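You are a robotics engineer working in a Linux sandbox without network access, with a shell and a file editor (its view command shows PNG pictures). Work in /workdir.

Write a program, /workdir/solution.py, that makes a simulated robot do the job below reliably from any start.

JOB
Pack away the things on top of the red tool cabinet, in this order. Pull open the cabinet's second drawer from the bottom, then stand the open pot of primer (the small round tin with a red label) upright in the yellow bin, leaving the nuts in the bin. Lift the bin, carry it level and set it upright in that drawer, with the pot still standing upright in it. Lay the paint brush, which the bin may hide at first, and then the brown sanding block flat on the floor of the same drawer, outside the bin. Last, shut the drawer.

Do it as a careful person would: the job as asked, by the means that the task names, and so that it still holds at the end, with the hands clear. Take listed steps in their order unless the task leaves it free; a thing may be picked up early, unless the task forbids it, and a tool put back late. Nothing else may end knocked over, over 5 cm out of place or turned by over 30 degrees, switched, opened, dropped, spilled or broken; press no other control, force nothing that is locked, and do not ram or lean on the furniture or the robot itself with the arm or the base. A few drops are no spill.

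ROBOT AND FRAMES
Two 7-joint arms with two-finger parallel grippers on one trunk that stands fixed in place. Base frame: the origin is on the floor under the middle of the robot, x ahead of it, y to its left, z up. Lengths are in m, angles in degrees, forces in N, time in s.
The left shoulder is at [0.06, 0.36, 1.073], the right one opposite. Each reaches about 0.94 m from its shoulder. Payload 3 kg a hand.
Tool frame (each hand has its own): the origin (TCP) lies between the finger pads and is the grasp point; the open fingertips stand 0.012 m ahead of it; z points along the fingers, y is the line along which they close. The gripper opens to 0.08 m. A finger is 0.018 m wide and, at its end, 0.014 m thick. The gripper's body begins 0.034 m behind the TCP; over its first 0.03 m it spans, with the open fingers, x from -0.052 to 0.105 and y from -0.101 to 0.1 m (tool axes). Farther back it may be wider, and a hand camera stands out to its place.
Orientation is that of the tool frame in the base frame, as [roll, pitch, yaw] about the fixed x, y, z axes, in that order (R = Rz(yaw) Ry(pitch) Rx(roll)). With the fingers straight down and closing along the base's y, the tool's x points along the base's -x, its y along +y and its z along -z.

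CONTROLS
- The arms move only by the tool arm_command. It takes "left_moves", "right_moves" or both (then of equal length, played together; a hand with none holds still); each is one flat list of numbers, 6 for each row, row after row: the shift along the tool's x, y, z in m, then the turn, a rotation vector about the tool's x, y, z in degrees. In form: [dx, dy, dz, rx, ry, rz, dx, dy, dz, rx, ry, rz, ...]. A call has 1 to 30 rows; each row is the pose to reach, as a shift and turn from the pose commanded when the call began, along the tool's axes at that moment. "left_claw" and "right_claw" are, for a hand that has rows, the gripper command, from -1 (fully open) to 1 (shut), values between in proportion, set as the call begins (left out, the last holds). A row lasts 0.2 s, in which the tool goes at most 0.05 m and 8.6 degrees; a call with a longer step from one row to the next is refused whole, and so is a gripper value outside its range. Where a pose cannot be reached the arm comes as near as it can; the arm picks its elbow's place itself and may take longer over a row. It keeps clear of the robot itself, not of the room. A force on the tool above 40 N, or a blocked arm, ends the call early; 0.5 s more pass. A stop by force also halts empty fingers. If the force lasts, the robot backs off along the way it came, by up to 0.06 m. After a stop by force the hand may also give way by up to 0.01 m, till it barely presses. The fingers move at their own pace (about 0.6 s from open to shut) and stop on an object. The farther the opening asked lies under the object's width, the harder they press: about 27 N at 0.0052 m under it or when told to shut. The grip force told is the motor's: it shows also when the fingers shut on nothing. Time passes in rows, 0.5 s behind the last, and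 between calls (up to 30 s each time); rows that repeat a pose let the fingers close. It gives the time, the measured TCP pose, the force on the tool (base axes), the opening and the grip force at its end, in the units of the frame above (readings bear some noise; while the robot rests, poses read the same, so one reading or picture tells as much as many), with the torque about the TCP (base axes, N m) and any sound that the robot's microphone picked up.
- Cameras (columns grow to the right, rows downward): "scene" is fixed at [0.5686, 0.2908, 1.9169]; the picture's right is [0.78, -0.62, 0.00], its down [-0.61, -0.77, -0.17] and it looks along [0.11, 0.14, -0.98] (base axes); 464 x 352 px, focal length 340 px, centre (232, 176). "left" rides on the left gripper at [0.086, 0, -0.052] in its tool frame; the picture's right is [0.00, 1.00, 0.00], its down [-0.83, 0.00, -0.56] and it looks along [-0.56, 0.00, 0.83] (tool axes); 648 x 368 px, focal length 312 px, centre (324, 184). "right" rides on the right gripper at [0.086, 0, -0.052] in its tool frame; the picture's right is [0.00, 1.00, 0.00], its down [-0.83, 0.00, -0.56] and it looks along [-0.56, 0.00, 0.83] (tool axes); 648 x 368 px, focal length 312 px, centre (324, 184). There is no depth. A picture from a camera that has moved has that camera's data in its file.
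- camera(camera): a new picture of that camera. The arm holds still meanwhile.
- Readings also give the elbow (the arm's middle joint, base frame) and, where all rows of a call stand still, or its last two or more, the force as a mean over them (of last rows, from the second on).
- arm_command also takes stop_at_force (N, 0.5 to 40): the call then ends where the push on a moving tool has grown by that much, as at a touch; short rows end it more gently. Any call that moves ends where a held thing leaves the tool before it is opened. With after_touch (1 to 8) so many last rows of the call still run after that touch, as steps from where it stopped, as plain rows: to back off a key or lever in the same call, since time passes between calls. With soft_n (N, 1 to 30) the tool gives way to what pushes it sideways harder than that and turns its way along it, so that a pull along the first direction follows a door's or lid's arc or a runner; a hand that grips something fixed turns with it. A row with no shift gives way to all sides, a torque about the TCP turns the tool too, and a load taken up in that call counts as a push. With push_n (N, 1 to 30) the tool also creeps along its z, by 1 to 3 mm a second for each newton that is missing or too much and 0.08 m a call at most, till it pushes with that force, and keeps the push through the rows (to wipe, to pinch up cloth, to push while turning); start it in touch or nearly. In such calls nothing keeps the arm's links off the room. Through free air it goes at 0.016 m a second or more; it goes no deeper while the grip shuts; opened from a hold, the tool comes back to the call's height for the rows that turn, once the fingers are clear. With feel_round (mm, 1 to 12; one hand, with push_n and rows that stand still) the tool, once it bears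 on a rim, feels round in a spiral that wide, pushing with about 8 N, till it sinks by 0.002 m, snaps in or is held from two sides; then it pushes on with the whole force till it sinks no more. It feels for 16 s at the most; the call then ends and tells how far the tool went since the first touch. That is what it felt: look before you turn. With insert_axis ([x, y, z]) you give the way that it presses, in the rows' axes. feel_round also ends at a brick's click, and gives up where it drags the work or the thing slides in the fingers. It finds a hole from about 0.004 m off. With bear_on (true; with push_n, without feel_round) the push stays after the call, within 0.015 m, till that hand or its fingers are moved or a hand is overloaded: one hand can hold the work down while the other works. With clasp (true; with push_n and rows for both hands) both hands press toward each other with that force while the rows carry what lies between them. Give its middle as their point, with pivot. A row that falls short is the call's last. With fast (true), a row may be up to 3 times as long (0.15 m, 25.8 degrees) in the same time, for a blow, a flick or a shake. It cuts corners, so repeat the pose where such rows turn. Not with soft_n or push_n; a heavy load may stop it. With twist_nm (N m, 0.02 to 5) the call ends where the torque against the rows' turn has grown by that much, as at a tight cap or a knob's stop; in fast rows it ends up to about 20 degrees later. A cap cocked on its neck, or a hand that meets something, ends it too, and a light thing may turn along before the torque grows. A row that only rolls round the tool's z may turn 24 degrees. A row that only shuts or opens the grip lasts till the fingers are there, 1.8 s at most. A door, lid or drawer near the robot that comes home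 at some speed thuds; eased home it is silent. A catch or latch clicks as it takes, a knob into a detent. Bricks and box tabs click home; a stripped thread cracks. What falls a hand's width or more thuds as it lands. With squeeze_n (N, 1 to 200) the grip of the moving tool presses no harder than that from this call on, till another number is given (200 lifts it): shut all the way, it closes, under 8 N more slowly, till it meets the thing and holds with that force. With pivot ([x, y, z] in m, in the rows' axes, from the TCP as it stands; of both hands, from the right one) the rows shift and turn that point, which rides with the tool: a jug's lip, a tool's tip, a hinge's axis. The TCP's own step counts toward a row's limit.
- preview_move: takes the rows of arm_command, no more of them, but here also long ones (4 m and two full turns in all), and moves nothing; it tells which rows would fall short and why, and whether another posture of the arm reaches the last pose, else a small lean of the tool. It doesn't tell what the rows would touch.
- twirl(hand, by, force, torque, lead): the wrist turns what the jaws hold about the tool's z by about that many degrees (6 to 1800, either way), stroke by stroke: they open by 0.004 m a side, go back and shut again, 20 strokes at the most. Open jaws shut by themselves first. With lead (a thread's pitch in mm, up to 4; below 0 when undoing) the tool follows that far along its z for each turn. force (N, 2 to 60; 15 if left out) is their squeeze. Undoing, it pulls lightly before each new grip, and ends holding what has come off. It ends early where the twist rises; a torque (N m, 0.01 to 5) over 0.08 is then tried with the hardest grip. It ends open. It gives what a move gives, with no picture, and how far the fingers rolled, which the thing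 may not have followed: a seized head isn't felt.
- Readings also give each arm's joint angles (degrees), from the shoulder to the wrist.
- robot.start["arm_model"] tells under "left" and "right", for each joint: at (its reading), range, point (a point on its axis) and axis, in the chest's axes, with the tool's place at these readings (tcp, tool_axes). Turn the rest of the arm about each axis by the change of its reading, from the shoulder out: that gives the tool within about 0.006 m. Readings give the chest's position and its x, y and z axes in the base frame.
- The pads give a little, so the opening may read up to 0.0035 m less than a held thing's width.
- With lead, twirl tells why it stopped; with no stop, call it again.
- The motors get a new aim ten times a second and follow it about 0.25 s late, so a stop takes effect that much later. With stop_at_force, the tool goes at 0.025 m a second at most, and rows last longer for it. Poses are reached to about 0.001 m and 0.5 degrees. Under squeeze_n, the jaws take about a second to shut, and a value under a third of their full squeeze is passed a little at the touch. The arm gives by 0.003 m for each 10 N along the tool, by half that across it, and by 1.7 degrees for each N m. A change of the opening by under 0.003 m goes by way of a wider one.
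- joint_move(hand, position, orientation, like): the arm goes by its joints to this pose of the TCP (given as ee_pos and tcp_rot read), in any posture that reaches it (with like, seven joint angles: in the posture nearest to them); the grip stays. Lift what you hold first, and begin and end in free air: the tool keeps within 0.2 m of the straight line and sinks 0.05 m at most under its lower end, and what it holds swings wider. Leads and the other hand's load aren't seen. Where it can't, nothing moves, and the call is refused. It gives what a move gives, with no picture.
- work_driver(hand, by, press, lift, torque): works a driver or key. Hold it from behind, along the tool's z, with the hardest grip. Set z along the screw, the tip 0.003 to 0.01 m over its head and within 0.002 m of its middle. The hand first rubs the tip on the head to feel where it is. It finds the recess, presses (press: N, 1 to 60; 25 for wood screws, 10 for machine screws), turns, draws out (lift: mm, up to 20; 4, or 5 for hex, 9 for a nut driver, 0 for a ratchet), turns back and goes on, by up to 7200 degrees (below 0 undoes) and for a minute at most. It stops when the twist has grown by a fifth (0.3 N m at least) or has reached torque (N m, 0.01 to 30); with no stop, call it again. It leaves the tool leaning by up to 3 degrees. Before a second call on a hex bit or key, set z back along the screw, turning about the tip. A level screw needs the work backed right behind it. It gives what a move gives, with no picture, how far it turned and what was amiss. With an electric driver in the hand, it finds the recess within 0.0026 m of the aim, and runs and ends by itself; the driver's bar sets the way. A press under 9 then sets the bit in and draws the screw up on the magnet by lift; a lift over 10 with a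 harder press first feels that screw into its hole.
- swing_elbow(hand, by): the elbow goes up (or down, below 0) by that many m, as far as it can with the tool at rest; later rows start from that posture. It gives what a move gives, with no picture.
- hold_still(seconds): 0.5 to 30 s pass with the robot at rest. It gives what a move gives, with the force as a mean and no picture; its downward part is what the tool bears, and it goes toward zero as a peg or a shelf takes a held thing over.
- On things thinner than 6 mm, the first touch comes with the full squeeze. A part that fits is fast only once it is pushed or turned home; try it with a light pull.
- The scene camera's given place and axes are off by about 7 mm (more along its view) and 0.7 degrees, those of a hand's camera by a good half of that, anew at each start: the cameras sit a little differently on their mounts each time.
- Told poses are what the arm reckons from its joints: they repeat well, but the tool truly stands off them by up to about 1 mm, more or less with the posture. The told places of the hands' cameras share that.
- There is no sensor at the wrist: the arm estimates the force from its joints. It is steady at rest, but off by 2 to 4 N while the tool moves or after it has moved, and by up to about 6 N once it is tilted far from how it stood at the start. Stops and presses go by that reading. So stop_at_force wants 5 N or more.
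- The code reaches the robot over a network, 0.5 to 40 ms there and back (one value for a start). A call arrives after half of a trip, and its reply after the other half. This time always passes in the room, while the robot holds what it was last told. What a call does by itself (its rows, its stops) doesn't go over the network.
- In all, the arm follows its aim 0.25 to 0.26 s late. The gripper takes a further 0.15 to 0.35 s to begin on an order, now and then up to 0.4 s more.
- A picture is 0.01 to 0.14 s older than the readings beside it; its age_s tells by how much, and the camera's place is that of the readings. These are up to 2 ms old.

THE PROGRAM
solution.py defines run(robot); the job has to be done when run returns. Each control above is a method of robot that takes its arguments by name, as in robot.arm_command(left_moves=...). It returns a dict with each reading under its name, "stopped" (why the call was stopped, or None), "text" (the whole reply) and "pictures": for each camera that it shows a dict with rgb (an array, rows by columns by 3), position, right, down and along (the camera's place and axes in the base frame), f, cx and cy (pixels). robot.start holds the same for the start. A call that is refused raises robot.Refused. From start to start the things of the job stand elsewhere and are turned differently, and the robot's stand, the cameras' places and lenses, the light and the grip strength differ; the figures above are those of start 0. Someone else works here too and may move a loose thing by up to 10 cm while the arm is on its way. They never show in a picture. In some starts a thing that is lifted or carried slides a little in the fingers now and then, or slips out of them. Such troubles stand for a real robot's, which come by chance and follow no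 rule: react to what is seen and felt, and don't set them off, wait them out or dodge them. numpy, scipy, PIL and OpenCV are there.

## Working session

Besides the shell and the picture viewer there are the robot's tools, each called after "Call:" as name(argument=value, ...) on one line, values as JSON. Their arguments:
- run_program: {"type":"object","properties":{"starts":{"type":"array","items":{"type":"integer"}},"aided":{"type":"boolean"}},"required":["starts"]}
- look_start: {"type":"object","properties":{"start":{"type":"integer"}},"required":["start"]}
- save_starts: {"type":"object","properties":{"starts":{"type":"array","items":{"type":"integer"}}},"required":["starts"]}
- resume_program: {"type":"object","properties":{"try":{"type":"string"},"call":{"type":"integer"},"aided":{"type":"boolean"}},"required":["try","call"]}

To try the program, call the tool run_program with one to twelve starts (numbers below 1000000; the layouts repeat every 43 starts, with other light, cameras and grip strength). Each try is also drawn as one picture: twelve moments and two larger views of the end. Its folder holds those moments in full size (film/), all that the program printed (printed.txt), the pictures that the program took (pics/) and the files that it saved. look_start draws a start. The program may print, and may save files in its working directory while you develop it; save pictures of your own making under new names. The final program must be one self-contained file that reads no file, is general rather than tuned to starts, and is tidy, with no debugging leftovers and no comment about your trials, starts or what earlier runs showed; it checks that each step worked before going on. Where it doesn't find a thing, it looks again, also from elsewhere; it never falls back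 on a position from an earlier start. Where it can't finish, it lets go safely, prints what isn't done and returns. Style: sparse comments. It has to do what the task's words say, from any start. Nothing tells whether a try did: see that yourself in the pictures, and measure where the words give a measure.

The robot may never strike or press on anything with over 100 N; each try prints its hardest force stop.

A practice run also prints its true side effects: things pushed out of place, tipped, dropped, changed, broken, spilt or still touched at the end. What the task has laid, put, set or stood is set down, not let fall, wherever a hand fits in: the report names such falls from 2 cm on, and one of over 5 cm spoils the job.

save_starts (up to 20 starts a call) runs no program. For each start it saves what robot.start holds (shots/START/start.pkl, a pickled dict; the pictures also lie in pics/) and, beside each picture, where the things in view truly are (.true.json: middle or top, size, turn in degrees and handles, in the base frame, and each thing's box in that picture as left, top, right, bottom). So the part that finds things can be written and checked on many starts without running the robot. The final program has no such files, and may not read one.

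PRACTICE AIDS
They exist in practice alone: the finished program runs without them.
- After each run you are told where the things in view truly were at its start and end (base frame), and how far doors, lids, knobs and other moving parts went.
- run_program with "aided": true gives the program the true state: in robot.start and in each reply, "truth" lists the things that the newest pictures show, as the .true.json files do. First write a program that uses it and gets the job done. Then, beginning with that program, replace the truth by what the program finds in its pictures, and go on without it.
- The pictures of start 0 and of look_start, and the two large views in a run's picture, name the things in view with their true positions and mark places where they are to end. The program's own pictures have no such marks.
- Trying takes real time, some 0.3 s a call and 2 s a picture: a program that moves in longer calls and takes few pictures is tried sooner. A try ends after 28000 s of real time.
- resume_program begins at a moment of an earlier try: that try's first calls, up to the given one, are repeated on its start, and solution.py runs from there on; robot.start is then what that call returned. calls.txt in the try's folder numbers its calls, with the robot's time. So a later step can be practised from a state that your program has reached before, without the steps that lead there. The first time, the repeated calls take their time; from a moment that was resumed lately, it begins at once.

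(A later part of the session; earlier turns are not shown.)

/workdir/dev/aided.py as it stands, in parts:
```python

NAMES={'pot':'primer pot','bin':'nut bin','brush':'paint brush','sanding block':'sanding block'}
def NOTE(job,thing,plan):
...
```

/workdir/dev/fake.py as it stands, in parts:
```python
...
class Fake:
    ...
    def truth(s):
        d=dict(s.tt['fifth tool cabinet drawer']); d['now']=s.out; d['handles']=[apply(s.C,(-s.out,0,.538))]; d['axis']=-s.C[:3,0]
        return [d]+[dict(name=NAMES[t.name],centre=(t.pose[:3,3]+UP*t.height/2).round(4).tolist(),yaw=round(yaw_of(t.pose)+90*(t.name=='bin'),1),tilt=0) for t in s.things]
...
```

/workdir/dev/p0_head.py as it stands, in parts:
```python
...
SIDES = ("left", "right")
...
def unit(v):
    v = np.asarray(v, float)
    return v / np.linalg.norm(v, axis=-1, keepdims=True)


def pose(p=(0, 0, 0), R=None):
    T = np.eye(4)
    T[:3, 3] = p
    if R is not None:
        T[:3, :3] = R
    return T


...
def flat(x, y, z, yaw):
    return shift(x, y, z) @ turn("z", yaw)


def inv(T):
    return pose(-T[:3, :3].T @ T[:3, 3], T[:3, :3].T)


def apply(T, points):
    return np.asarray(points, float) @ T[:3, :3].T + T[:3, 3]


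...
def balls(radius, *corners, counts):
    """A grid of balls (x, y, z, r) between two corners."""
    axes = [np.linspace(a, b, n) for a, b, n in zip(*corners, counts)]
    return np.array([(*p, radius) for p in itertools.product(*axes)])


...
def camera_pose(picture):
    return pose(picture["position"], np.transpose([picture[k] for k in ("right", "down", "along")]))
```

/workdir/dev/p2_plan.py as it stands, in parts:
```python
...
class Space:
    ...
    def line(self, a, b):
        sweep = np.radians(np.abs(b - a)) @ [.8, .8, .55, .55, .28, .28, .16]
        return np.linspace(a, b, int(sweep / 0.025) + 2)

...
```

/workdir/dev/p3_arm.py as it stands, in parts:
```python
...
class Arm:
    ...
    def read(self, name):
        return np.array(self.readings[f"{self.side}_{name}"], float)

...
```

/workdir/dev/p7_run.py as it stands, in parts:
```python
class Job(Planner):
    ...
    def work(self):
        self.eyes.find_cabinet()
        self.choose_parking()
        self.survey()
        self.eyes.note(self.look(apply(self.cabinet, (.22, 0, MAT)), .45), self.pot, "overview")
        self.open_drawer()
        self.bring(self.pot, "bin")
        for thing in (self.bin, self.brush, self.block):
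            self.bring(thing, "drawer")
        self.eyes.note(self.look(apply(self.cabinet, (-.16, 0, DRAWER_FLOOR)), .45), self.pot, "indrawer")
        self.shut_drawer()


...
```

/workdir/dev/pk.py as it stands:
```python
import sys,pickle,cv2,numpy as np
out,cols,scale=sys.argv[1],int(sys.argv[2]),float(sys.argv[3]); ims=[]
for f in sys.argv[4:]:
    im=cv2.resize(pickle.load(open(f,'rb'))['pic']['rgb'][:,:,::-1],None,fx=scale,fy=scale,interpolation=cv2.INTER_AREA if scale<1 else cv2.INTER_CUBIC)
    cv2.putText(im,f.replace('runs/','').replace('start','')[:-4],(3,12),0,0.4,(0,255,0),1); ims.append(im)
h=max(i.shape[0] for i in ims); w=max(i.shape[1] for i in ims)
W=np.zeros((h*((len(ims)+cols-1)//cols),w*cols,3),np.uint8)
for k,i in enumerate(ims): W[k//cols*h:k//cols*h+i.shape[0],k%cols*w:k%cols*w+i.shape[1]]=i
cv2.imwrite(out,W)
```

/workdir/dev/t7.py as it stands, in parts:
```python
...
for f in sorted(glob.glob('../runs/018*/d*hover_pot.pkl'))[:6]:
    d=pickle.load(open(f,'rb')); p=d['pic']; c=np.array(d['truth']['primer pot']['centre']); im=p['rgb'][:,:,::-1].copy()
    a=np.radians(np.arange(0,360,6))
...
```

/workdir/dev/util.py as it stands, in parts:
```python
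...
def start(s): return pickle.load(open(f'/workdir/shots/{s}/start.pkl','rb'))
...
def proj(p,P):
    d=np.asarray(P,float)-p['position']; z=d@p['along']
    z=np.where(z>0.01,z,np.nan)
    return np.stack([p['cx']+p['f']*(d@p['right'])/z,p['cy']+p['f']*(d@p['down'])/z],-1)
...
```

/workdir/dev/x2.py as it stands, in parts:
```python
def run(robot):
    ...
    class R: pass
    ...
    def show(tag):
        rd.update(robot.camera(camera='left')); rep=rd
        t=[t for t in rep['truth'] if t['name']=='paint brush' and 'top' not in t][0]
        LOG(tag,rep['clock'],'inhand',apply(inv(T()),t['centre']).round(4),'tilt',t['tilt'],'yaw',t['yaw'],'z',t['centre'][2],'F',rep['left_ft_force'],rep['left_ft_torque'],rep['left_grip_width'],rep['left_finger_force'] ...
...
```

View /tmp/m.png

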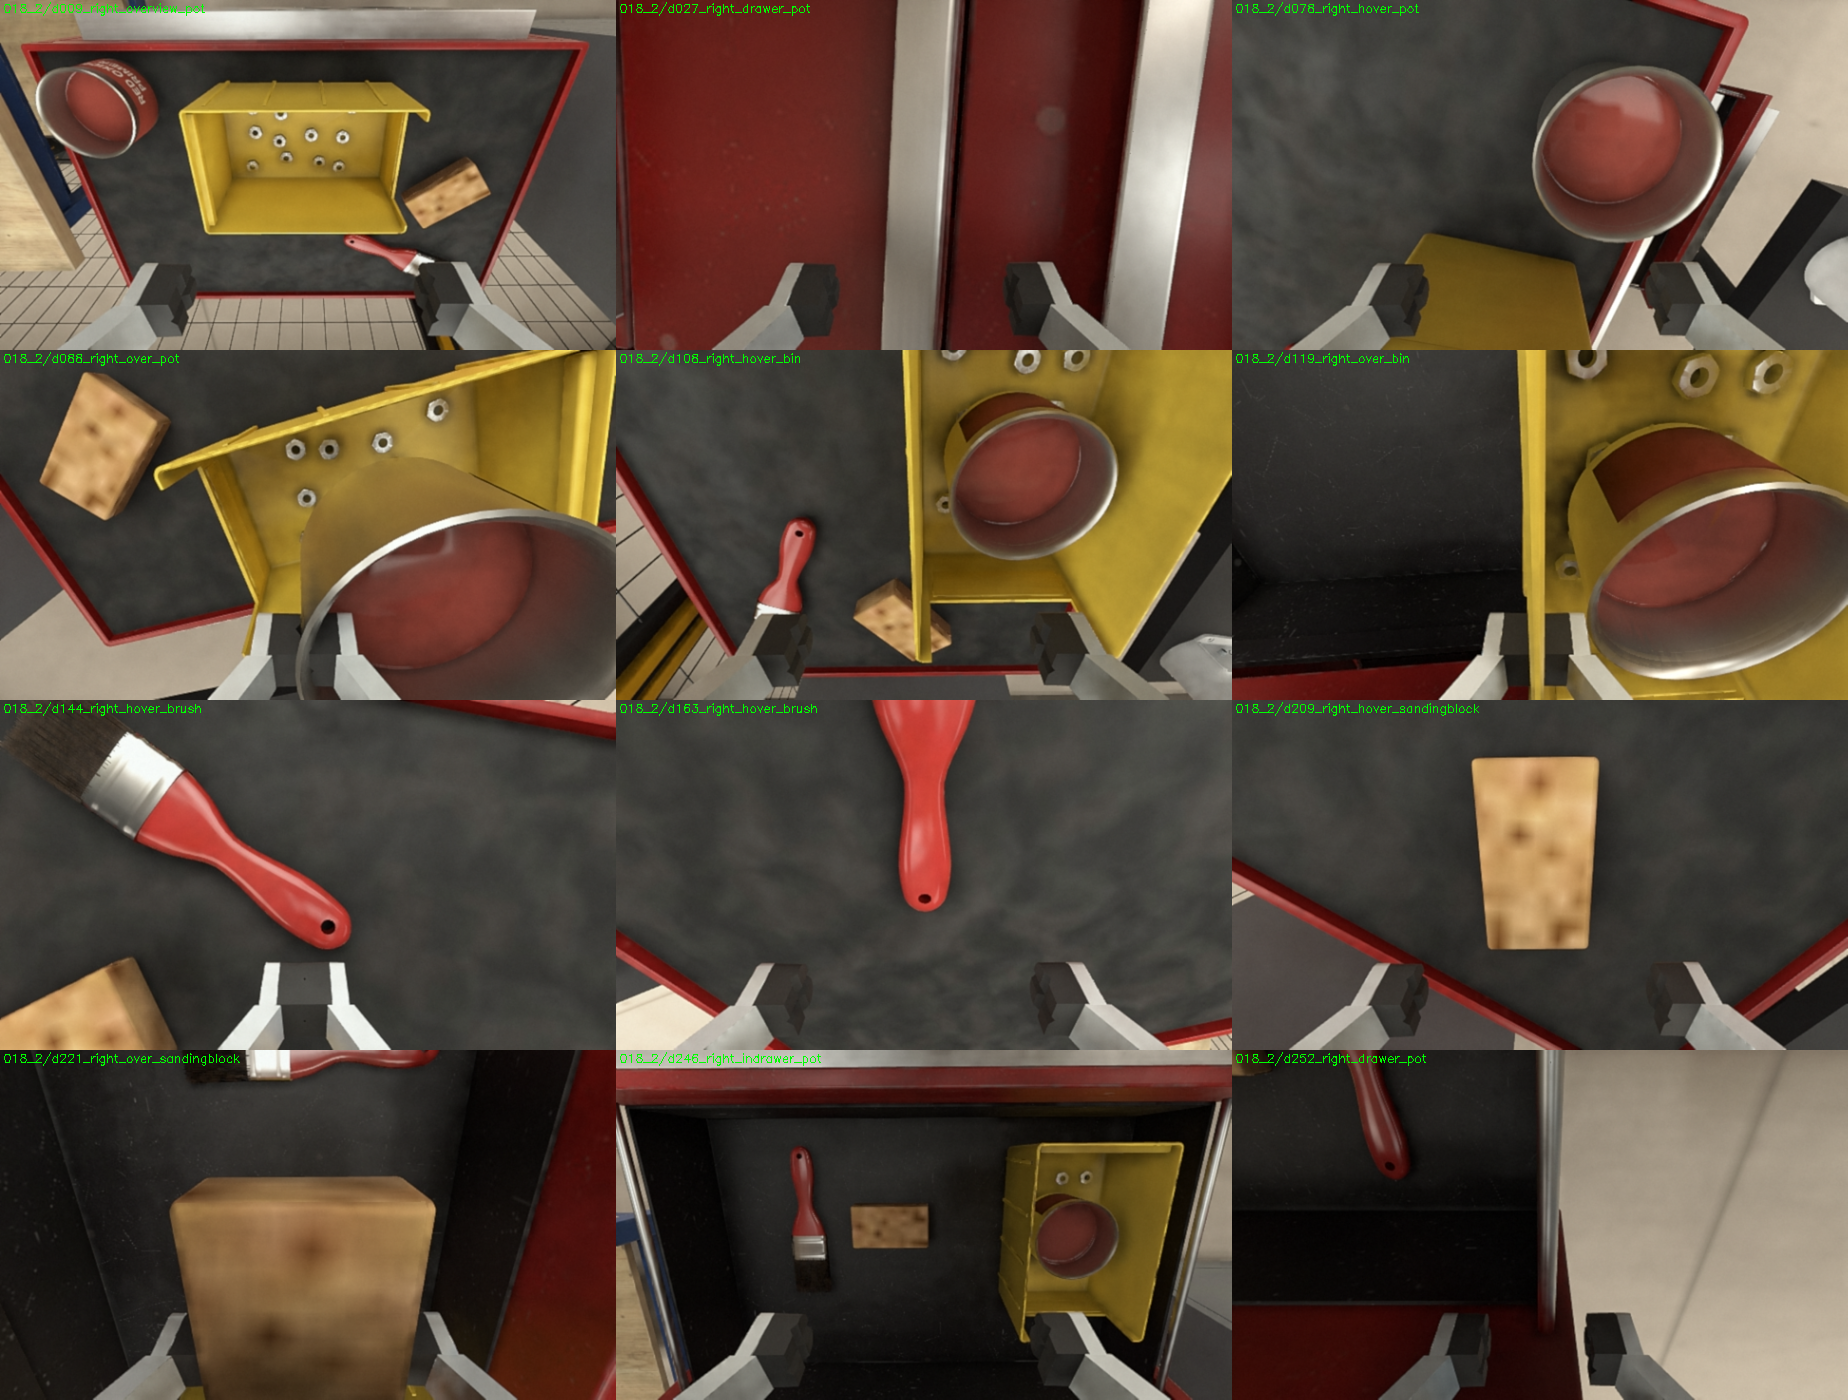

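```bash
cd /workdir/dev; cat > /tmp/f1.py <<'E'
import sys; sys.path.insert(0,'/workdir/dev')
import numpy as np,cv2,util
exec(open('/workdir/dev/p0_head.py').read())
ims=[]
for s in range(12):
  st=util.start(s)
  for h in SIDES[s%2:s%2+1]:
    p=st['pictures'][h]
    T=pose(st[h+'_ee_pos'],Rotation.from_euler('xyz',st[h+'_tcp_rot'],degrees=True).as_matrix())
    M=inv(T)@camera_pose(p)
    print(s,h,M[:3,3].round(4),M[:3,2].round(3),M[:3,0].round(3),p['f'],p['cx'],p['cy'],st[h+'_grip_width'])
    im=p['rgb'][240:368,:,::-1]
    im=np.hstack([im[:,70:250],im[:,398:578]])
    ims.append(cv2.resize(im,None,fx=1.7,fy=1.7,interpolation=cv2.INTER_CUBIC))
cv2.imwrite('/tmp/m.png',np.vstack([np.hstack(ims[i:i+3]) for i in range(0,12,3)]))
E
python3 /tmp/f1.py
```

```text
0 left [ 0.0861  0.0002 -0.0518] [-0.563 -0.001  0.827] [-0.     1.     0.001] 312.0 324.0 184.0 0.0799
1 right [ 0.0851 -0.0009 -0.0519] [-0.563 -0.001  0.826] [-0.001  1.     0.   ] 312.0 324.0 184.0 0.08
2 left [ 0.0868 -0.     -0.0517] [-0.562 -0.001  0.827] [0.    1.    0.002] 312.0 324.0 184.0 0.0801
3 right [ 0.0867  0.0021 -0.0523] [-0.562  0.002  0.827] [ 0.002  1.    -0.001] 312.0 324.0 184.0 0.08
4 left [ 0.0862  0.0007 -0.0518] [-0.562 -0.001  0.827] [-0.001  1.     0.001] 312.0 324.0 184.0 0.0802
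5 right [ 0.088  -0.0012 -0.0519] [-0.563  0.     0.826] [-0.001  1.    -0.001] 312.0 324.0 184.0 0.0799
6 left [ 0.0867  0.0004 -0.0517] [-0.562  0.     0.827] [ 0.  1. -0.] 312.0 324.0 184.0 0.0801
7 right [ 0.0844  0.0013 -0.0522] [-0.562 -0.001  0.827] [-0.     1.     0.001] 312.0 324.0 184.0 0.08
8 left [ 0.0861  0.     -0.0518] [-0.563  0.     0.827] [-0.001  1.    -0.001] 312.0 324.0 184.0 0.0799
9 right [ 0.0866 -0.0013 -0.0493] [-0.563  0.002  0.827] [-0.     1.    -0.002] 312.0 324.0 184.0 0.0799
10 left [ 0.0872  0.0004 -0.0519] [-0.562 -0.001  0.827] [0.    1.    0.001] 312.0 324.0 184.0 0.08
11 right [ 0.088   0.0016 -0.0522] [-0.564 -0.001  0.826] [0.    1.    0.001] 312.0 324.0 184.0 0.08
```

View /tmp/m.png

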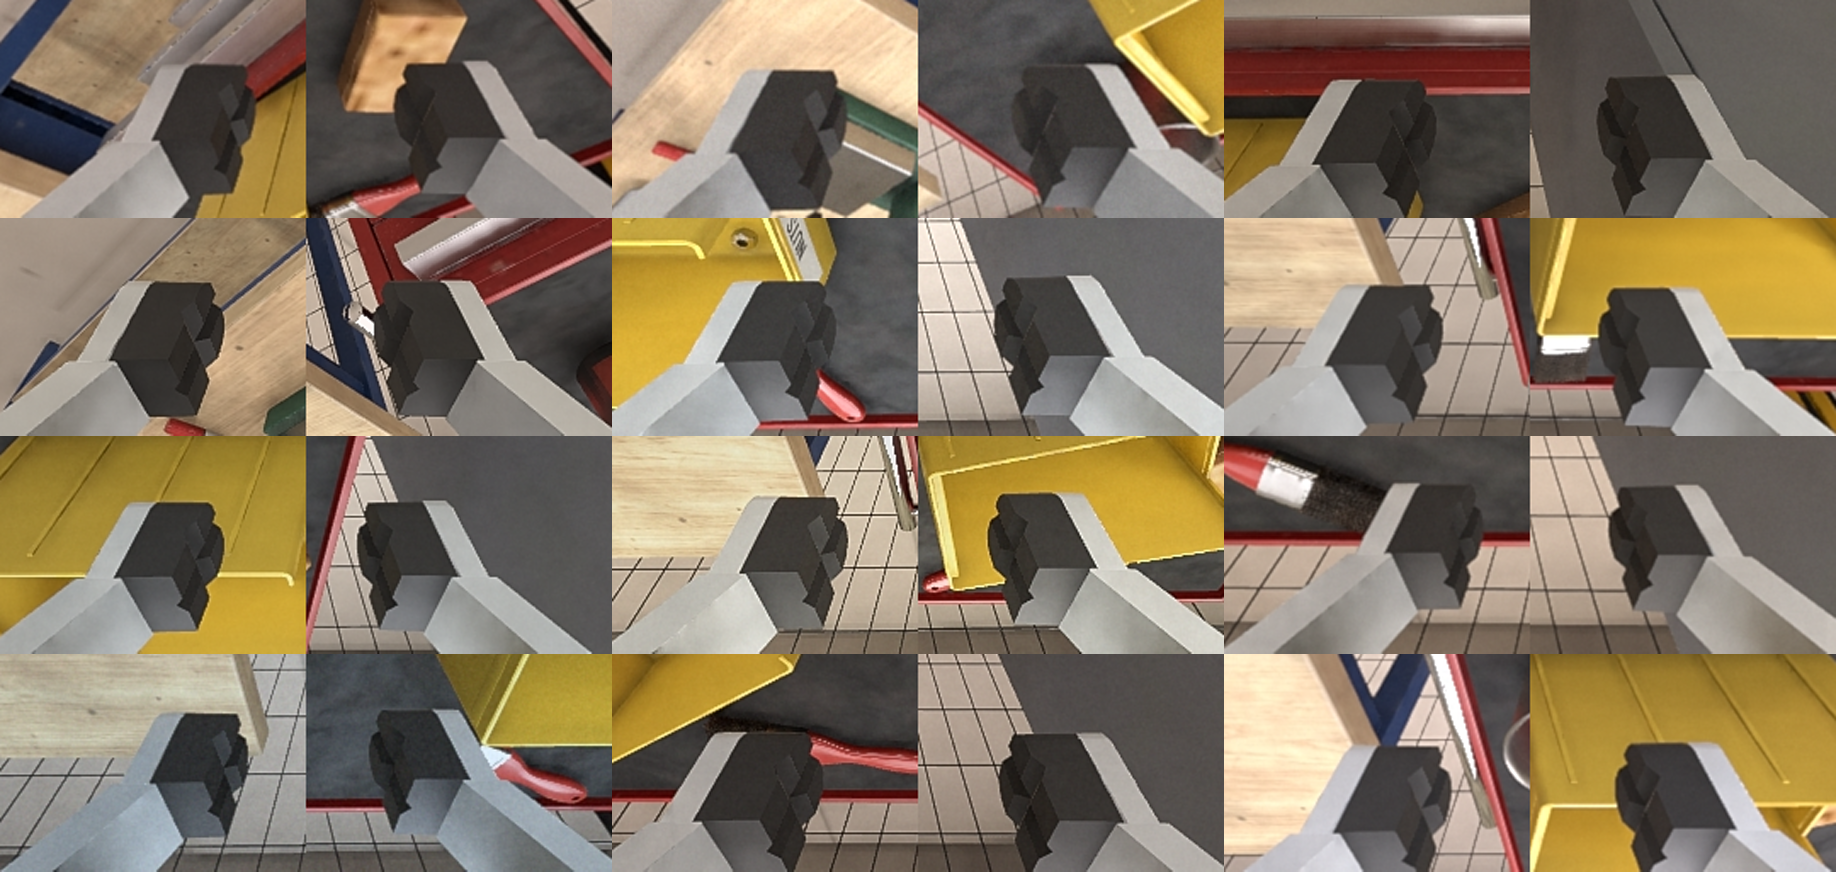

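```bash
cd /workdir/dev; cat > /tmp/f2.py <<'E'
import sys; sys.path.insert(0,'/workdir/dev')
import numpy as np,cv2,util
import matplotlib; matplotlib.use('Agg'); import matplotlib.pyplot as plt
exec(open('/workdir/dev/p0_head.py').read())
E
python3 /tmp/f2.py; cd /workdir; python3 dev/pk.py /tmp/m.png 4 1 $(for s in 0 2 8 14 23 27; do ls runs/018_start$s/*survey* | sed -n '3p;7p'; done)
```

```text
Traceback (most recent call last):
  File "/tmp/f2.py", line 3, in <module>
    import matplotlib; matplotlib.use('Agg'); import matplotlib.pyplot as plt
    ^^^^^^^^^^^^^^^^^
ModuleNotFoundError: No module named 'matplotlib'
```

View /tmp/m.png

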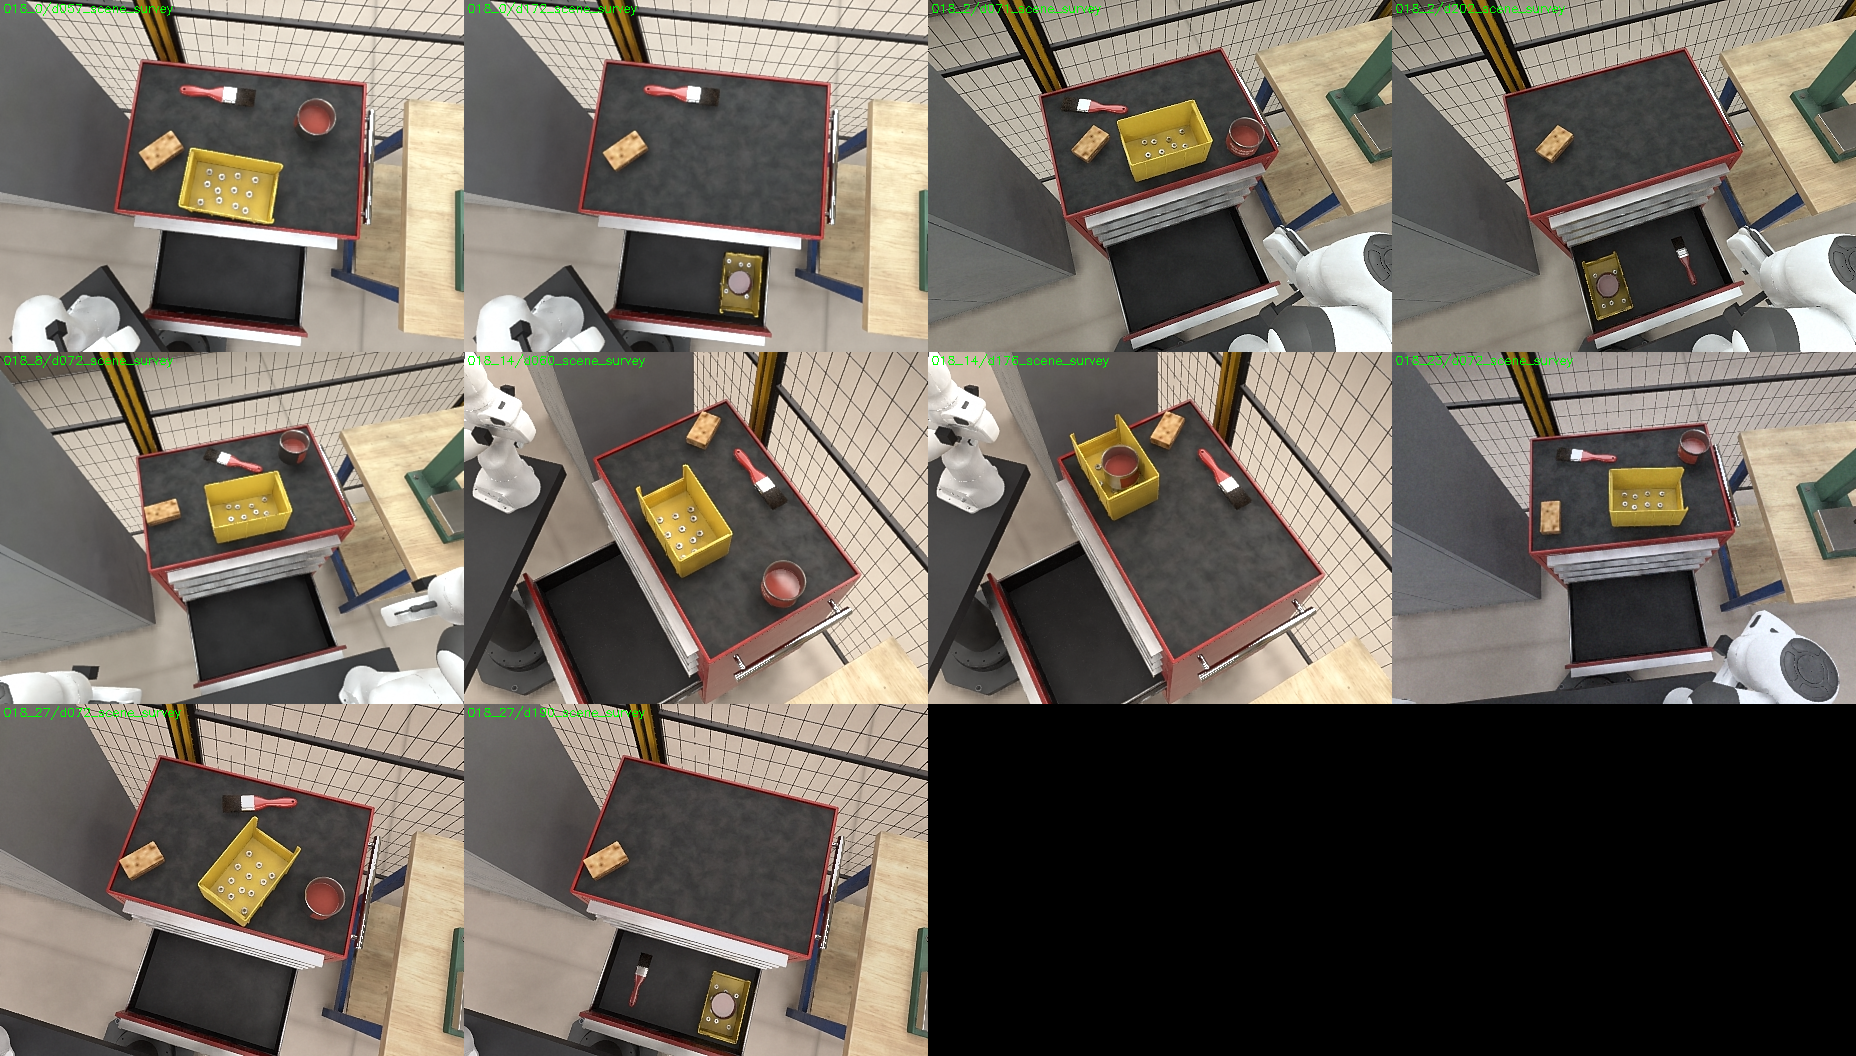

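```bash
cd /workdir/dev; cat > data.py <<'E'
import glob,pickle,numpy as np,util
NAMES={'pot':'primer pot','bin':'nut bin','brush':'paint brush','sanding block':'sanding block'}
def dumps(pat='/workdir/runs/01[78]_start*/d*.pkl'):
    for f in sorted(glob.glob(pat)): yield f,pickle.load(open(f,'rb'))
E
cat > /tmp/f2.py <<'E'
import sys; sys.path.insert(0,'/workdir/dev')
import numpy as np,cv2,util,data
exec(open('/workdir/dev/p0_head.py').read())
def samp(p,P):
    uv=util.proj(p,P); ok=np.isfinite(uv).all(1); uv=np.nan_to_num(uv).round().astype(int); h,w=p['rgb'].shape[:2]
    ok&=(uv[:,0]>=0)&(uv[:,0]<w)&(uv[:,1]>=0)&(uv[:,1]<(h if w<500 else 265)); return p['rgb'][uv[ok,1],uv[ok,0]].astype(float)
rng=np.random.default_rng(0); R=lambda a,b,n=40: rng.uniform(a,b,(n,3))
cols=dict(mat=(120,120,120),bin=(0,200,220),block=(255,120,0),brush=(0,0,255),pot=(255,0,255),rim=(0,150,0))
ims=[np.full((700,700,3),255,np.uint8) for _ in range(2)]
def add(p,T,C):
    def tp(n): t=T[n]; return flat(*t['centre'],t['yaw'])
    S=dict(mat=apply(C,R((.06,-.3,.96),(.46,.3,.96),200)),rim=apply(C,R((.483,-.3,.97),(.483,.3,.97))))
    for k,n,a,b in (('bin','nut bin',(-.07,-.1,.0),(-.07,.1,.05)),('block','sanding block',(-.04,-.02,.015),(.04,.02,.015)),('brush','paint brush',(-.09,-.003,.008),(0,.003,.008)),('pot','primer pot',(-.02,-.02,-.007),(.02,.02,-.007))):
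        if n in T: S[k]=apply(tp(n),R(a,b))
    m=samp(p,S['mat']); m=m[(m.max(1)<110)&(m.max(1)-m.min(1)<25)]
    if len(m)<30: return
    wb=np.median(m/m.mean(1,keepdims=True),0); W.append([*wb,np.median(m.mean(1))])
    for k,P in S.items():
        c=samp(p,P)
        for im,w in zip(ims,(1,wb)):
            d=(c/w+4)
            for r,g,b in d: cv2.circle(im,(int(100+350*np.log(r/g)),int(200+200*np.log(g/b))),1,cols[k],-1)
W=[]
for s in range(60):
    st=util.start(s); o,a=util.cab(s)
    for c in ('scene','left','right'): add(st['pictures'][c],util.truth(s),flat(*o,0,a))
for f,d in data.dumps():
    if d['tag'].split('_')[0] in('survey','hover','overview','indrawer'): add(d['pic'],d['truth'],d['cab'])
for im in ims:
    for x in np.arange(0,1.7,.2): cv2.line(im,(int(100+350*x),0),(int(100+350*x),700),(200,200,200),1); cv2.putText(im,'%.1f'%x,(int(100+350*x),12),0,.4,0)
    for y in np.arange(-.5,2.5,.25): cv2.line(im,(0,int(200+200*y)),(700,int(200+200*y)),(200,200,200),1); cv2.putText(im,'%.2f'%y,(0,int(200+200*y)),0,.4,0)
cv2.imwrite('/tmp/m.png',np.hstack(ims)); print(np.percentile(W,[0,5,50,95,100],axis=0).round(2))
E
python3 /tmp/f2.py
```

```text
[[ 0.94  0.98  0.86 42.5 ]
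 [ 0.97  0.99  0.94 50.68]
 [ 1.02  1.    0.98 62.08]
 [ 1.06  1.02  1.03 74.  ]
 [ 1.12  1.03  1.05 82.33]]
```

View /tmp/m.png

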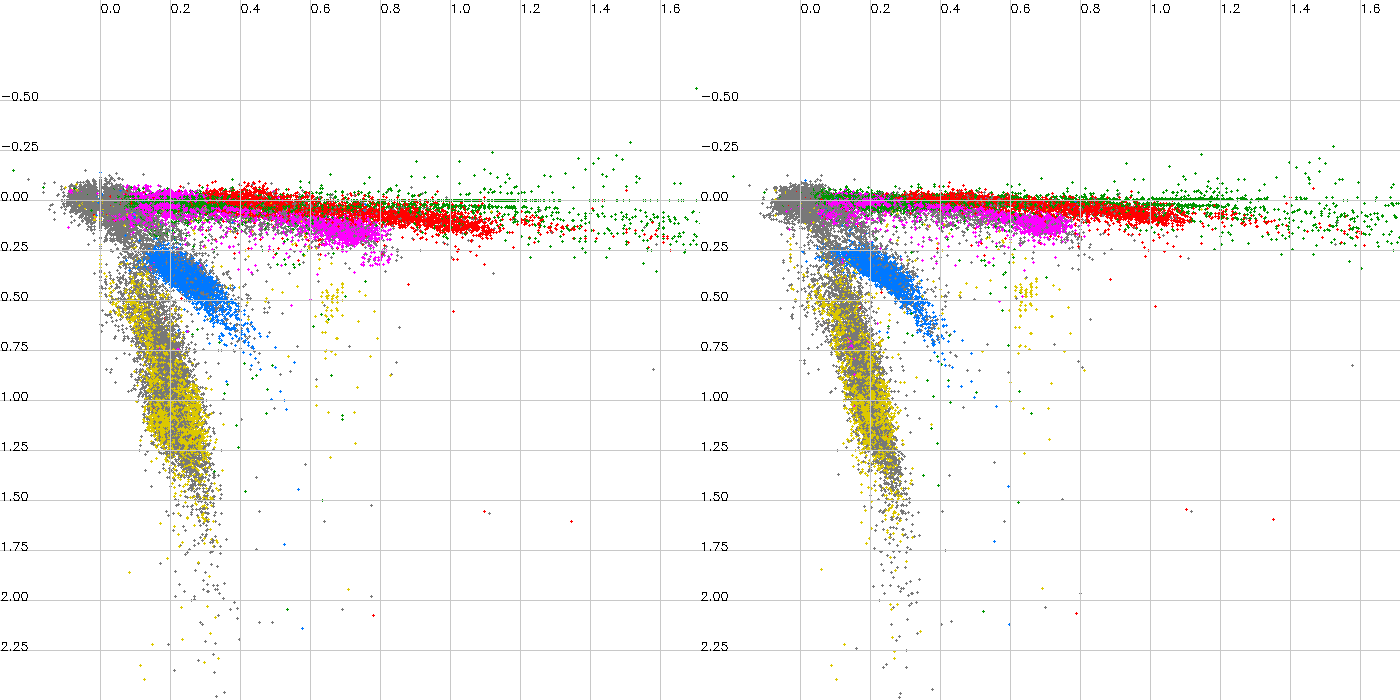

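```bash
cd /workdir/dev; cat > /tmp/f3.py <<'E'
import sys; sys.path.insert(0,'/workdir/dev')
import numpy as np,cv2,util
exec(open('/workdir/dev/p0_head.py').read())
M=pose((.0861,0,-.0518),np.transpose([(0,1,0),unit((-.8266,0,-.5628)),unit((-.5628,0,.8266))]))
def pr(P): c=apply(inv(M),P); return c[...,:2]/c[...,2:]*312+(324,184)
res=[];crops=[[],[]]
for s in range(60):
  st=util.start(s)
  for h in SIDES:
    p=st['pictures'][h]; g=np.log(cv2.GaussianBlur(p['rgb'].mean(2).astype(np.float32),(0,0),.7)+10); r=[]
    for k,sg in enumerate((-1,1)):
        e=np.vstack([np.linspace((.009,.049,.008),(.009,.049,-.004),12),np.linspace((.009,.049,-.004),(.009,.0425,-.0112),12)])*(1,sg,1)
        uv=pr(e); sh=np.stack(np.meshgrid(*[np.arange(-32,32.1,.5)]*2),-1).reshape(-1,1,2)
        sm=lambda q: cv2.remap(g,(q+sh).astype(np.float32),None,cv2.INTER_LINEAR,borderMode=cv2.BORDER_REPLICATE)
        sc=sum(np.clip(sm(uv+(sg*d,0))-sm(uv-(sg*d,0)),-.3,m).mean(1) for d,m in((1.2,1),(4,.4)))
        i=sc.argmax(); r+=[*sh[i,0],sc[i]]
        c=uv[11]+sh[i,0]; crops[k].append(cv2.getRectSubPix(p['rgb'],(100,100),tuple(c.astype(float))))
    res.append(r)
res=np.array(res); print(res.mean(0).round(2),res.std(0).round(2),res.min(0).round(2),res.max(0).round(2),sep='\n')
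print('spread',np.std(res[:,3]-res[:,0]),np.std(res[:,4]-res[:,1]),np.abs(res[:,4]-res[:,1]).max())
out=[]
for k,sg in enumerate((-1,1)):
    im=cv2.resize(np.median(crops[k],0).astype(np.uint8)[:,:,::-1],None,fx=7,fy=7,interpolation=cv2.INTER_CUBIC)
    e=pr(np.array([(.009,.049,.008),(.009,.049,-.004),(.009,.0425,-.0112)])*(1,sg,1)); e=(e-e[1]+49.5)*7+3
    cv2.polylines(im,[e.round().astype(np.int32)],False,(0,0,255),1); out.append(im)
cv2.imwrite('/tmp/m.png',np.hstack(out)); print(pr([(.009,-.049,-.004),(.009,.049,-.004)]))
E
python3 /tmp/f3.py
```

```text
[-1.44 -0.45  1.04  0.12 -0.06  0.99]
[14.9  11.72  0.11 13.27 11.65  0.09]
[-32.   -21.5    0.48 -26.5  -20.     0.63]
[30.5  32.    1.22 32.   32.    1.18]
spread 22.67342270638075 2.3762569773116335 14.5
[[139.59146528 322.602998  ]
 [508.40853472 322.602998  ]]
```

View /tmp/m.png

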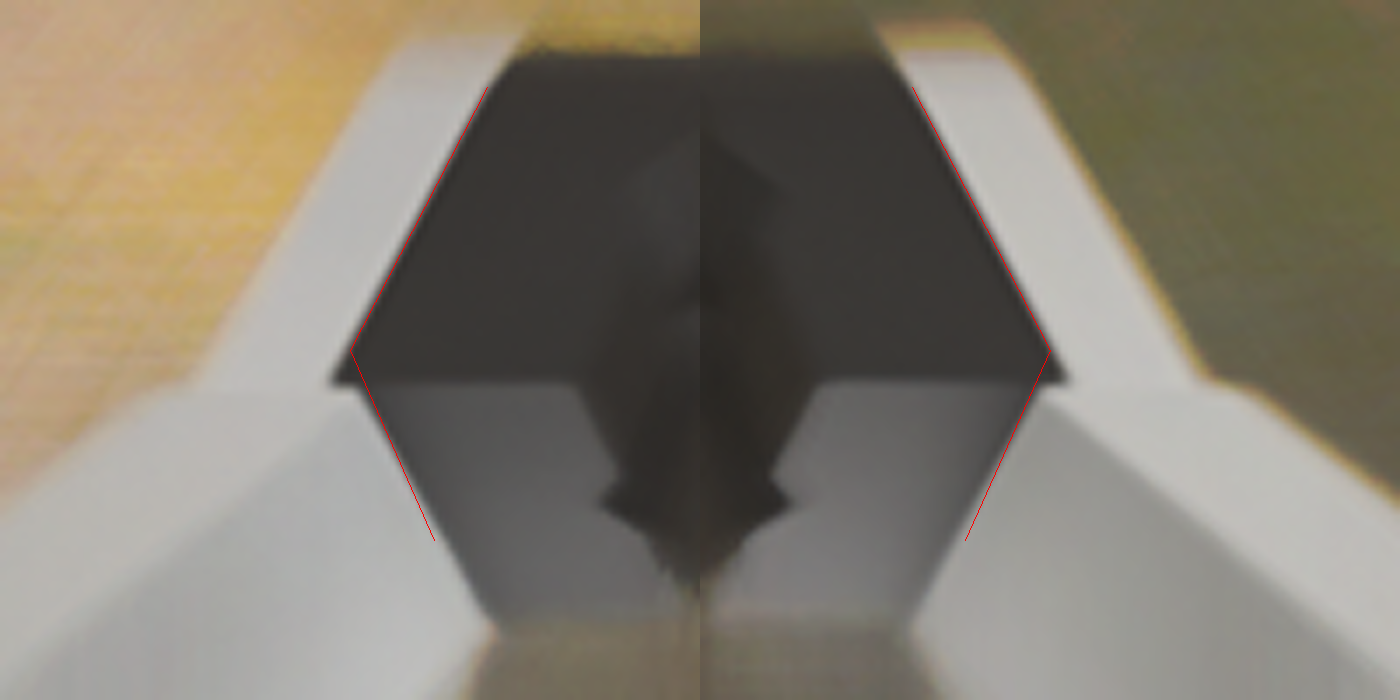

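```bash
cd /workdir/dev; cat > p5_view.py <<'E'


# ---------------------------------------------------------------- pictures

def climb(score, start, steps, rounds=5):
    """Pattern search for a nearby maximum, halving the steps each round. Gives the score and the place."""
    x, moves = np.array(start, float), np.diag(steps).astype(float)
    best = score(x)
    for _ in range(rounds):
        for _ in range(12):
            before = x
            for move in moves:
                for trial in (x + move, x - move):
                    if (value := score(trial)) > best:
                        best, x = value, trial
                        break
            if x is before:
                break
            if (value := score(2 * x - before)) > best:
                best, x = value, 2 * x - before
        moves /= 2
    return best, x


def nudge(x):
    """A small pose from a shift and a rotation vector in degrees."""
    return pose(x[:3], Rotation.from_rotvec(x[3:], degrees=True).as_matrix())


def pick(image, pixels):
    """Values of an image between its pixels; zero outside."""
    grid = np.reshape(pixels, (-1, pixels.shape[-2], 2)).astype(np.float32)
    return cv2.remap(image, grid, None, cv2.INTER_LINEAR).reshape(pixels.shape[:-1] + image.shape[2:])


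class View:
    """One picture, sorted into colours, with what is known to block its rays."""

    def __init__(self, picture, correction=np.eye(4)):
        self.f, self.centre = picture["f"], np.array([picture["cx"], picture["cy"]])
        self.place(camera_pose(picture) @ correction)
        self.rgb = cv2.GaussianBlur(picture["rgb"].astype(np.float32), (0, 0), .7)
        self.light = self.rgb.mean(2)
        r, g, b = np.log(self.rgb + 6).transpose(2, 0, 1)
        warm, sallow = r - g, g - b
        plain = (np.hypot(warm, sallow) < .2) & (self.light > 25) & (self.light < 100)
        if plain.mean() > .03:
            warm, sallow = warm - np.median(warm[plain]), sallow - np.median(sallow[plain])
        hue, chroma = np.degrees(np.arctan2(sallow, warm)), np.hypot(warm, sallow)
        self.red = (np.abs(hue) < 28) & (chroma > .22)
        self.tan = (hue > 35) & (hue < 71) & (chroma > .22) & (self.light > 55)
        self.yellow = (hue >= 71) & (hue < 110) & (chroma > .36)
        self.pale = ~(self.red | self.tan | self.yellow) & (self.light > 110)
        self.dark = ~(self.red | self.tan | self.yellow | self.pale)
        self.redness = np.clip((self.rgb[..., 0] - self.rgb[..., 1]) / 50, 0, 1) * (np.abs(hue) < 35)
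        self.depth = np.full(self.light.shape, 9.0, np.float32)

    def place(self, T):
        self.T, self.back, self.eye = T, inv(T), T[:3, 3]

    def pixels(self, points):
        local = apply(self.back, points)
        return local[..., :2] / np.maximum(local[..., 2:], .01) * self.f + self.centre

    def rays(self, pixels=None):
        if pixels is None:
            pixels = np.indices(self.light.shape)[::-1].transpose(1, 2, 0)
        return unit(np.insert((pixels - self.centre) / self.f, 2, 1.0, -1)) @ self.T[:3, :3].T

    def lift(self, pixel, z):
        ray = self.rays(pixel)
        return self.eye + ray * (z - self.eye[2]) / ray[2]

    def hide(self, boxes=(), body=()):
        """Notes how far each ray gets before it meets one of the boxes or balls."""
        rays = self.rays().astype(np.float32)
        for x, y, z, c, s, hx, hy, hz, radius in boxes:
            R = np.array([[c, -s, 0], [s, c, 0], [0, 0, 1]], np.float32)
            pace = 1 / (np.tensordot(R.T, rays, (1, 2)) + 1e-9)
            middle = (((x, y, z) - self.eye) @ R).astype(np.float32)[:, None, None] * pace
            half = np.float32([hx + radius, hy + radius, hz])[:, None, None] * np.abs(pace)
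            near, far = (middle - half).max(0), (middle + half).min(0)
            self.depth = np.where((near > 0) & (near < far), np.minimum(self.depth, near), self.depth)
        for *centre, radius in body:
            to = np.float32(centre - self.eye)
            if to @ to > radius ** 2:
                self.depth[rays @ to > np.sqrt(to @ to - radius ** 2)] = 0

    def shows(self, points):
        return pick(self.depth, self.pixels(points)) > np.linalg.norm(points - self.eye, axis=-1) - .02

    def window(self, area, height):
        """The pixels that can show a thing of this height which stands in an area."""
        rays, window = self.rays(), np.zeros(self.light.shape, bool)
        for z in np.linspace(.002, height, 2 + int(height / .02)):
            reach = (area.T[2, 3] + z - self.eye[2]) / np.minimum(rays[..., 2], -1e-6)
            local = apply(inv(area.T), self.eye + reach[..., None] * rays)
            window |= (reach > 0) & (reach < self.depth) & (np.abs(local[..., :2]) < area.half).all(-1)
        return window

    def stencil(self, parts, T):
        """The outline of some convex parts at a pose, as a mask."""
        mask = np.zeros(self.light.shape, np.uint8)
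        for part in parts:
            corners = np.clip(self.pixels(apply(T, part)), -4000, 4000) * 16
            cv2.fillConvexPoly(mask, cv2.convexHull(corners.round().astype(np.int32)), 1, shift=4)
        return mask


def hand_correction(picture, tool, opening):
    """What a hand camera's told pose lacks, from where the edges of the finger pads lie in its picture."""
    view = View(picture)
    light = np.log(view.light + 10)
    shifts = np.array(list(itertools.product(np.arange(-44, 44.1, .5), repeat=2)))[:, None]
    edge = np.vstack([np.linspace((.009, .009, .007), (.009, .009, -.005), 10),
                      np.linspace((.007, .008, -.0055), (-.003, .0083, -.0055), 10)]) + (0, opening / 2, 0)
    corners, found = [], []
    for side in (-1, 1):
        points = apply(tool, edge * (1, side, 1))
        pixels = view.pixels(points) + shifts
        inside = pixels[..., 1] < len(light) - 1
        contrast = sum(np.clip(pick(light, pixels + (side * d, 0)) - pick(light, pixels - (side * d, 0)), -.3, most)
                       for d, most in ((1.2, 1), (4, .4)))
        corners.append(points[9])
        found.append(pixels[np.argmax((contrast * inside).sum(1) / np.maximum(inside.sum(1), 14)), 9])

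    def residuals(x):
        view.place(camera_pose(picture) @ nudge(x))
        return np.concatenate([(view.pixels(corners) - found).ravel() / 1.5, x[:3] / .004, x[3:] / .4])

    fit = least_squares(residuals, np.zeros(6), x_scale=[.004] * 3 + [.4] * 3)
    return nudge(fit.x) if fit.cost < 15 else None
E
sed -i 's/grid = np.reshape(pixels, (-1, pixels.shape\[-2\], 2)).astype(np.float32)/grid = np.reshape(pixels, (-1, pixels.shape[-2], 2)).astype(np.float32)/' p5_view.py
cat > lib.py <<'E'
import sys,os; sys.path.insert(0,'/workdir/dev'); os.environ['OMP_NUM_THREADS']='1'; os.environ['OPENBLAS_NUM_THREADS']='1'
import util,data,pickle,time,re
_src=''.join(open('/workdir/dev/'+f).read() for f in 'p0_head.py p1_kin.py p2_plan.py p3_arm.py p4_things.py p5_view.py p5_eyes.py'.split() if os.path.exists('/workdir/dev/'+f))
open('/tmp/lib_src.py','w').write(_src); exec(compile(_src,'/tmp/lib_src.py','exec'))
cv2.setNumThreads(1)
def toolof(st,h): return pose(st[h+'_ee_pos'],Rotation.from_euler('xyz',st[h+'_tcp_rot'],degrees=True).as_matrix())
M0=pose((.0861,0,-.0518),np.transpose([(0,1,0),unit((-.8266,0,-.5628)),unit((-.5628,0,.8266))]))
def corr(s,h):
    st=util.start(s); p=st['pictures'][h]
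    return hand_correction(p,camera_pose(p)@inv(M0),st[h+'_grip_width'])
def tpose(T,th):
    t=T[data.NAMES[th.name]]; return flat(*t['centre'][:2],t['centre'][2]-th.height/2,t['yaw']-90*(th.name=='bin'))
def sno(f): return int(re.search(r'start(\d+)',f).group(1))
E
cat > /tmp/f4.py <<'E'
from lib import *
C={}
t=time.time()
for s in range(60):
    for h in SIDES: C[s,h]=corr(s,h)
print(time.time()-t,[k for k,v in C.items() if v is None]); pickle.dump(C,open('/tmp/corr.pkl','wb'))
X=np.array([[*v[:3,3]*1000,*Rotation.from_matrix(v[:3,:3]).as_rotvec(degrees=True)] for v in C.values() if v is not None]); print(X.mean(0).round(2),X.std(0).round(2),np.abs(X).max(0).round(1))
E
cp /tmp/f4.py f4.py; python3 f4.py
```

```text
21.03404140472412 []
[ 0.17  0.27 -0.03 -0.   -0.   -0.01] [2.12 2.19 4.94 0.04 0.08 0.11] [ 4.6  4.8 13.1  0.1  0.2  0.3]
```

```bash
cd /workdir/dev; cat > f5.py <<'E'
from lib import *
C=pickle.load(open('/tmp/corr.pkl','rb')); B=Bin(); ims=[]
def rect(v,T,fn,ra,rb,px=.0005):
    a,b=np.meshgrid(np.arange(*ra,px),np.arange(*rb,px)[::-1]); im=pick(v.rgb,v.pixels(apply(T,fn(a,b)))).astype(np.uint8)[:,:,::-1].copy()
    for x in np.arange(-.14,.141,.02):
        for y in np.arange(-.14,.141,.02): cv2.circle(im,(int(round((x-ra[0])/px)),int(round((rb[1]-y)/px))-1),1,(255,0,0) if abs(x)>1e-6 and abs(y)>1e-6 else (0,0,255),-1)
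    return im
cand=[]
for s in range(60):
    st=util.start(s); T=tpose(util.truth(s),B)
    for h in SIDES:
        v=View(st['pictures'][h],C[s,h]); e=apply(inv(T),v.eye); sg=np.sign(e[1])
        uv=v.pixels(apply(T,[(x,sg*.072,z) for x in (-.118,.118) for z in (0,.125)]))
        if (uv>0).all() and (uv<(648,300)).all() and abs(e[1])>.13: cand.append((s,h,v,T,sg,e))
for f,d in data.dumps():
    if 'overview' in f:
        v=View(d['pic'],C[sno(f),d['cam']]); T=tpose(d['truth'],B); e=apply(inv(T),v.eye)
        if abs(e[1])>.12: cand.append((sno(f),d['cam'],v,T,np.sign(e[1]),e))
for s,h,v,T,sg,e in cand[:9]:
    print(s,h,e.round(2)); ims.append(rect(v,T,lambda a,b:np.stack([a,0*a+sg*.072,b],-1),(-.14,.14),(-.02,.14)))
while len(ims)%3: ims.append(ims[0]*0)
cv2.imwrite('/tmp/m.png',np.vstack([np.hstack(ims[i:i+3]) for i in range(0,len(ims),3)]))
E
python3 f5.py
```

```text
6 right [-0.15  0.29  0.35]
7 right [-0.13  0.37  0.37]
9 left [0.16 0.33 0.34]
10 right [0.01 0.33 0.36]
23 right [ 0.15 -0.29  0.3 ]
24 right [-0.13  0.29  0.36]
31 right [-0.16  0.31  0.34]
40 left [-0.2   0.3   0.36]
54 right [-0.2   0.35  0.32]
```

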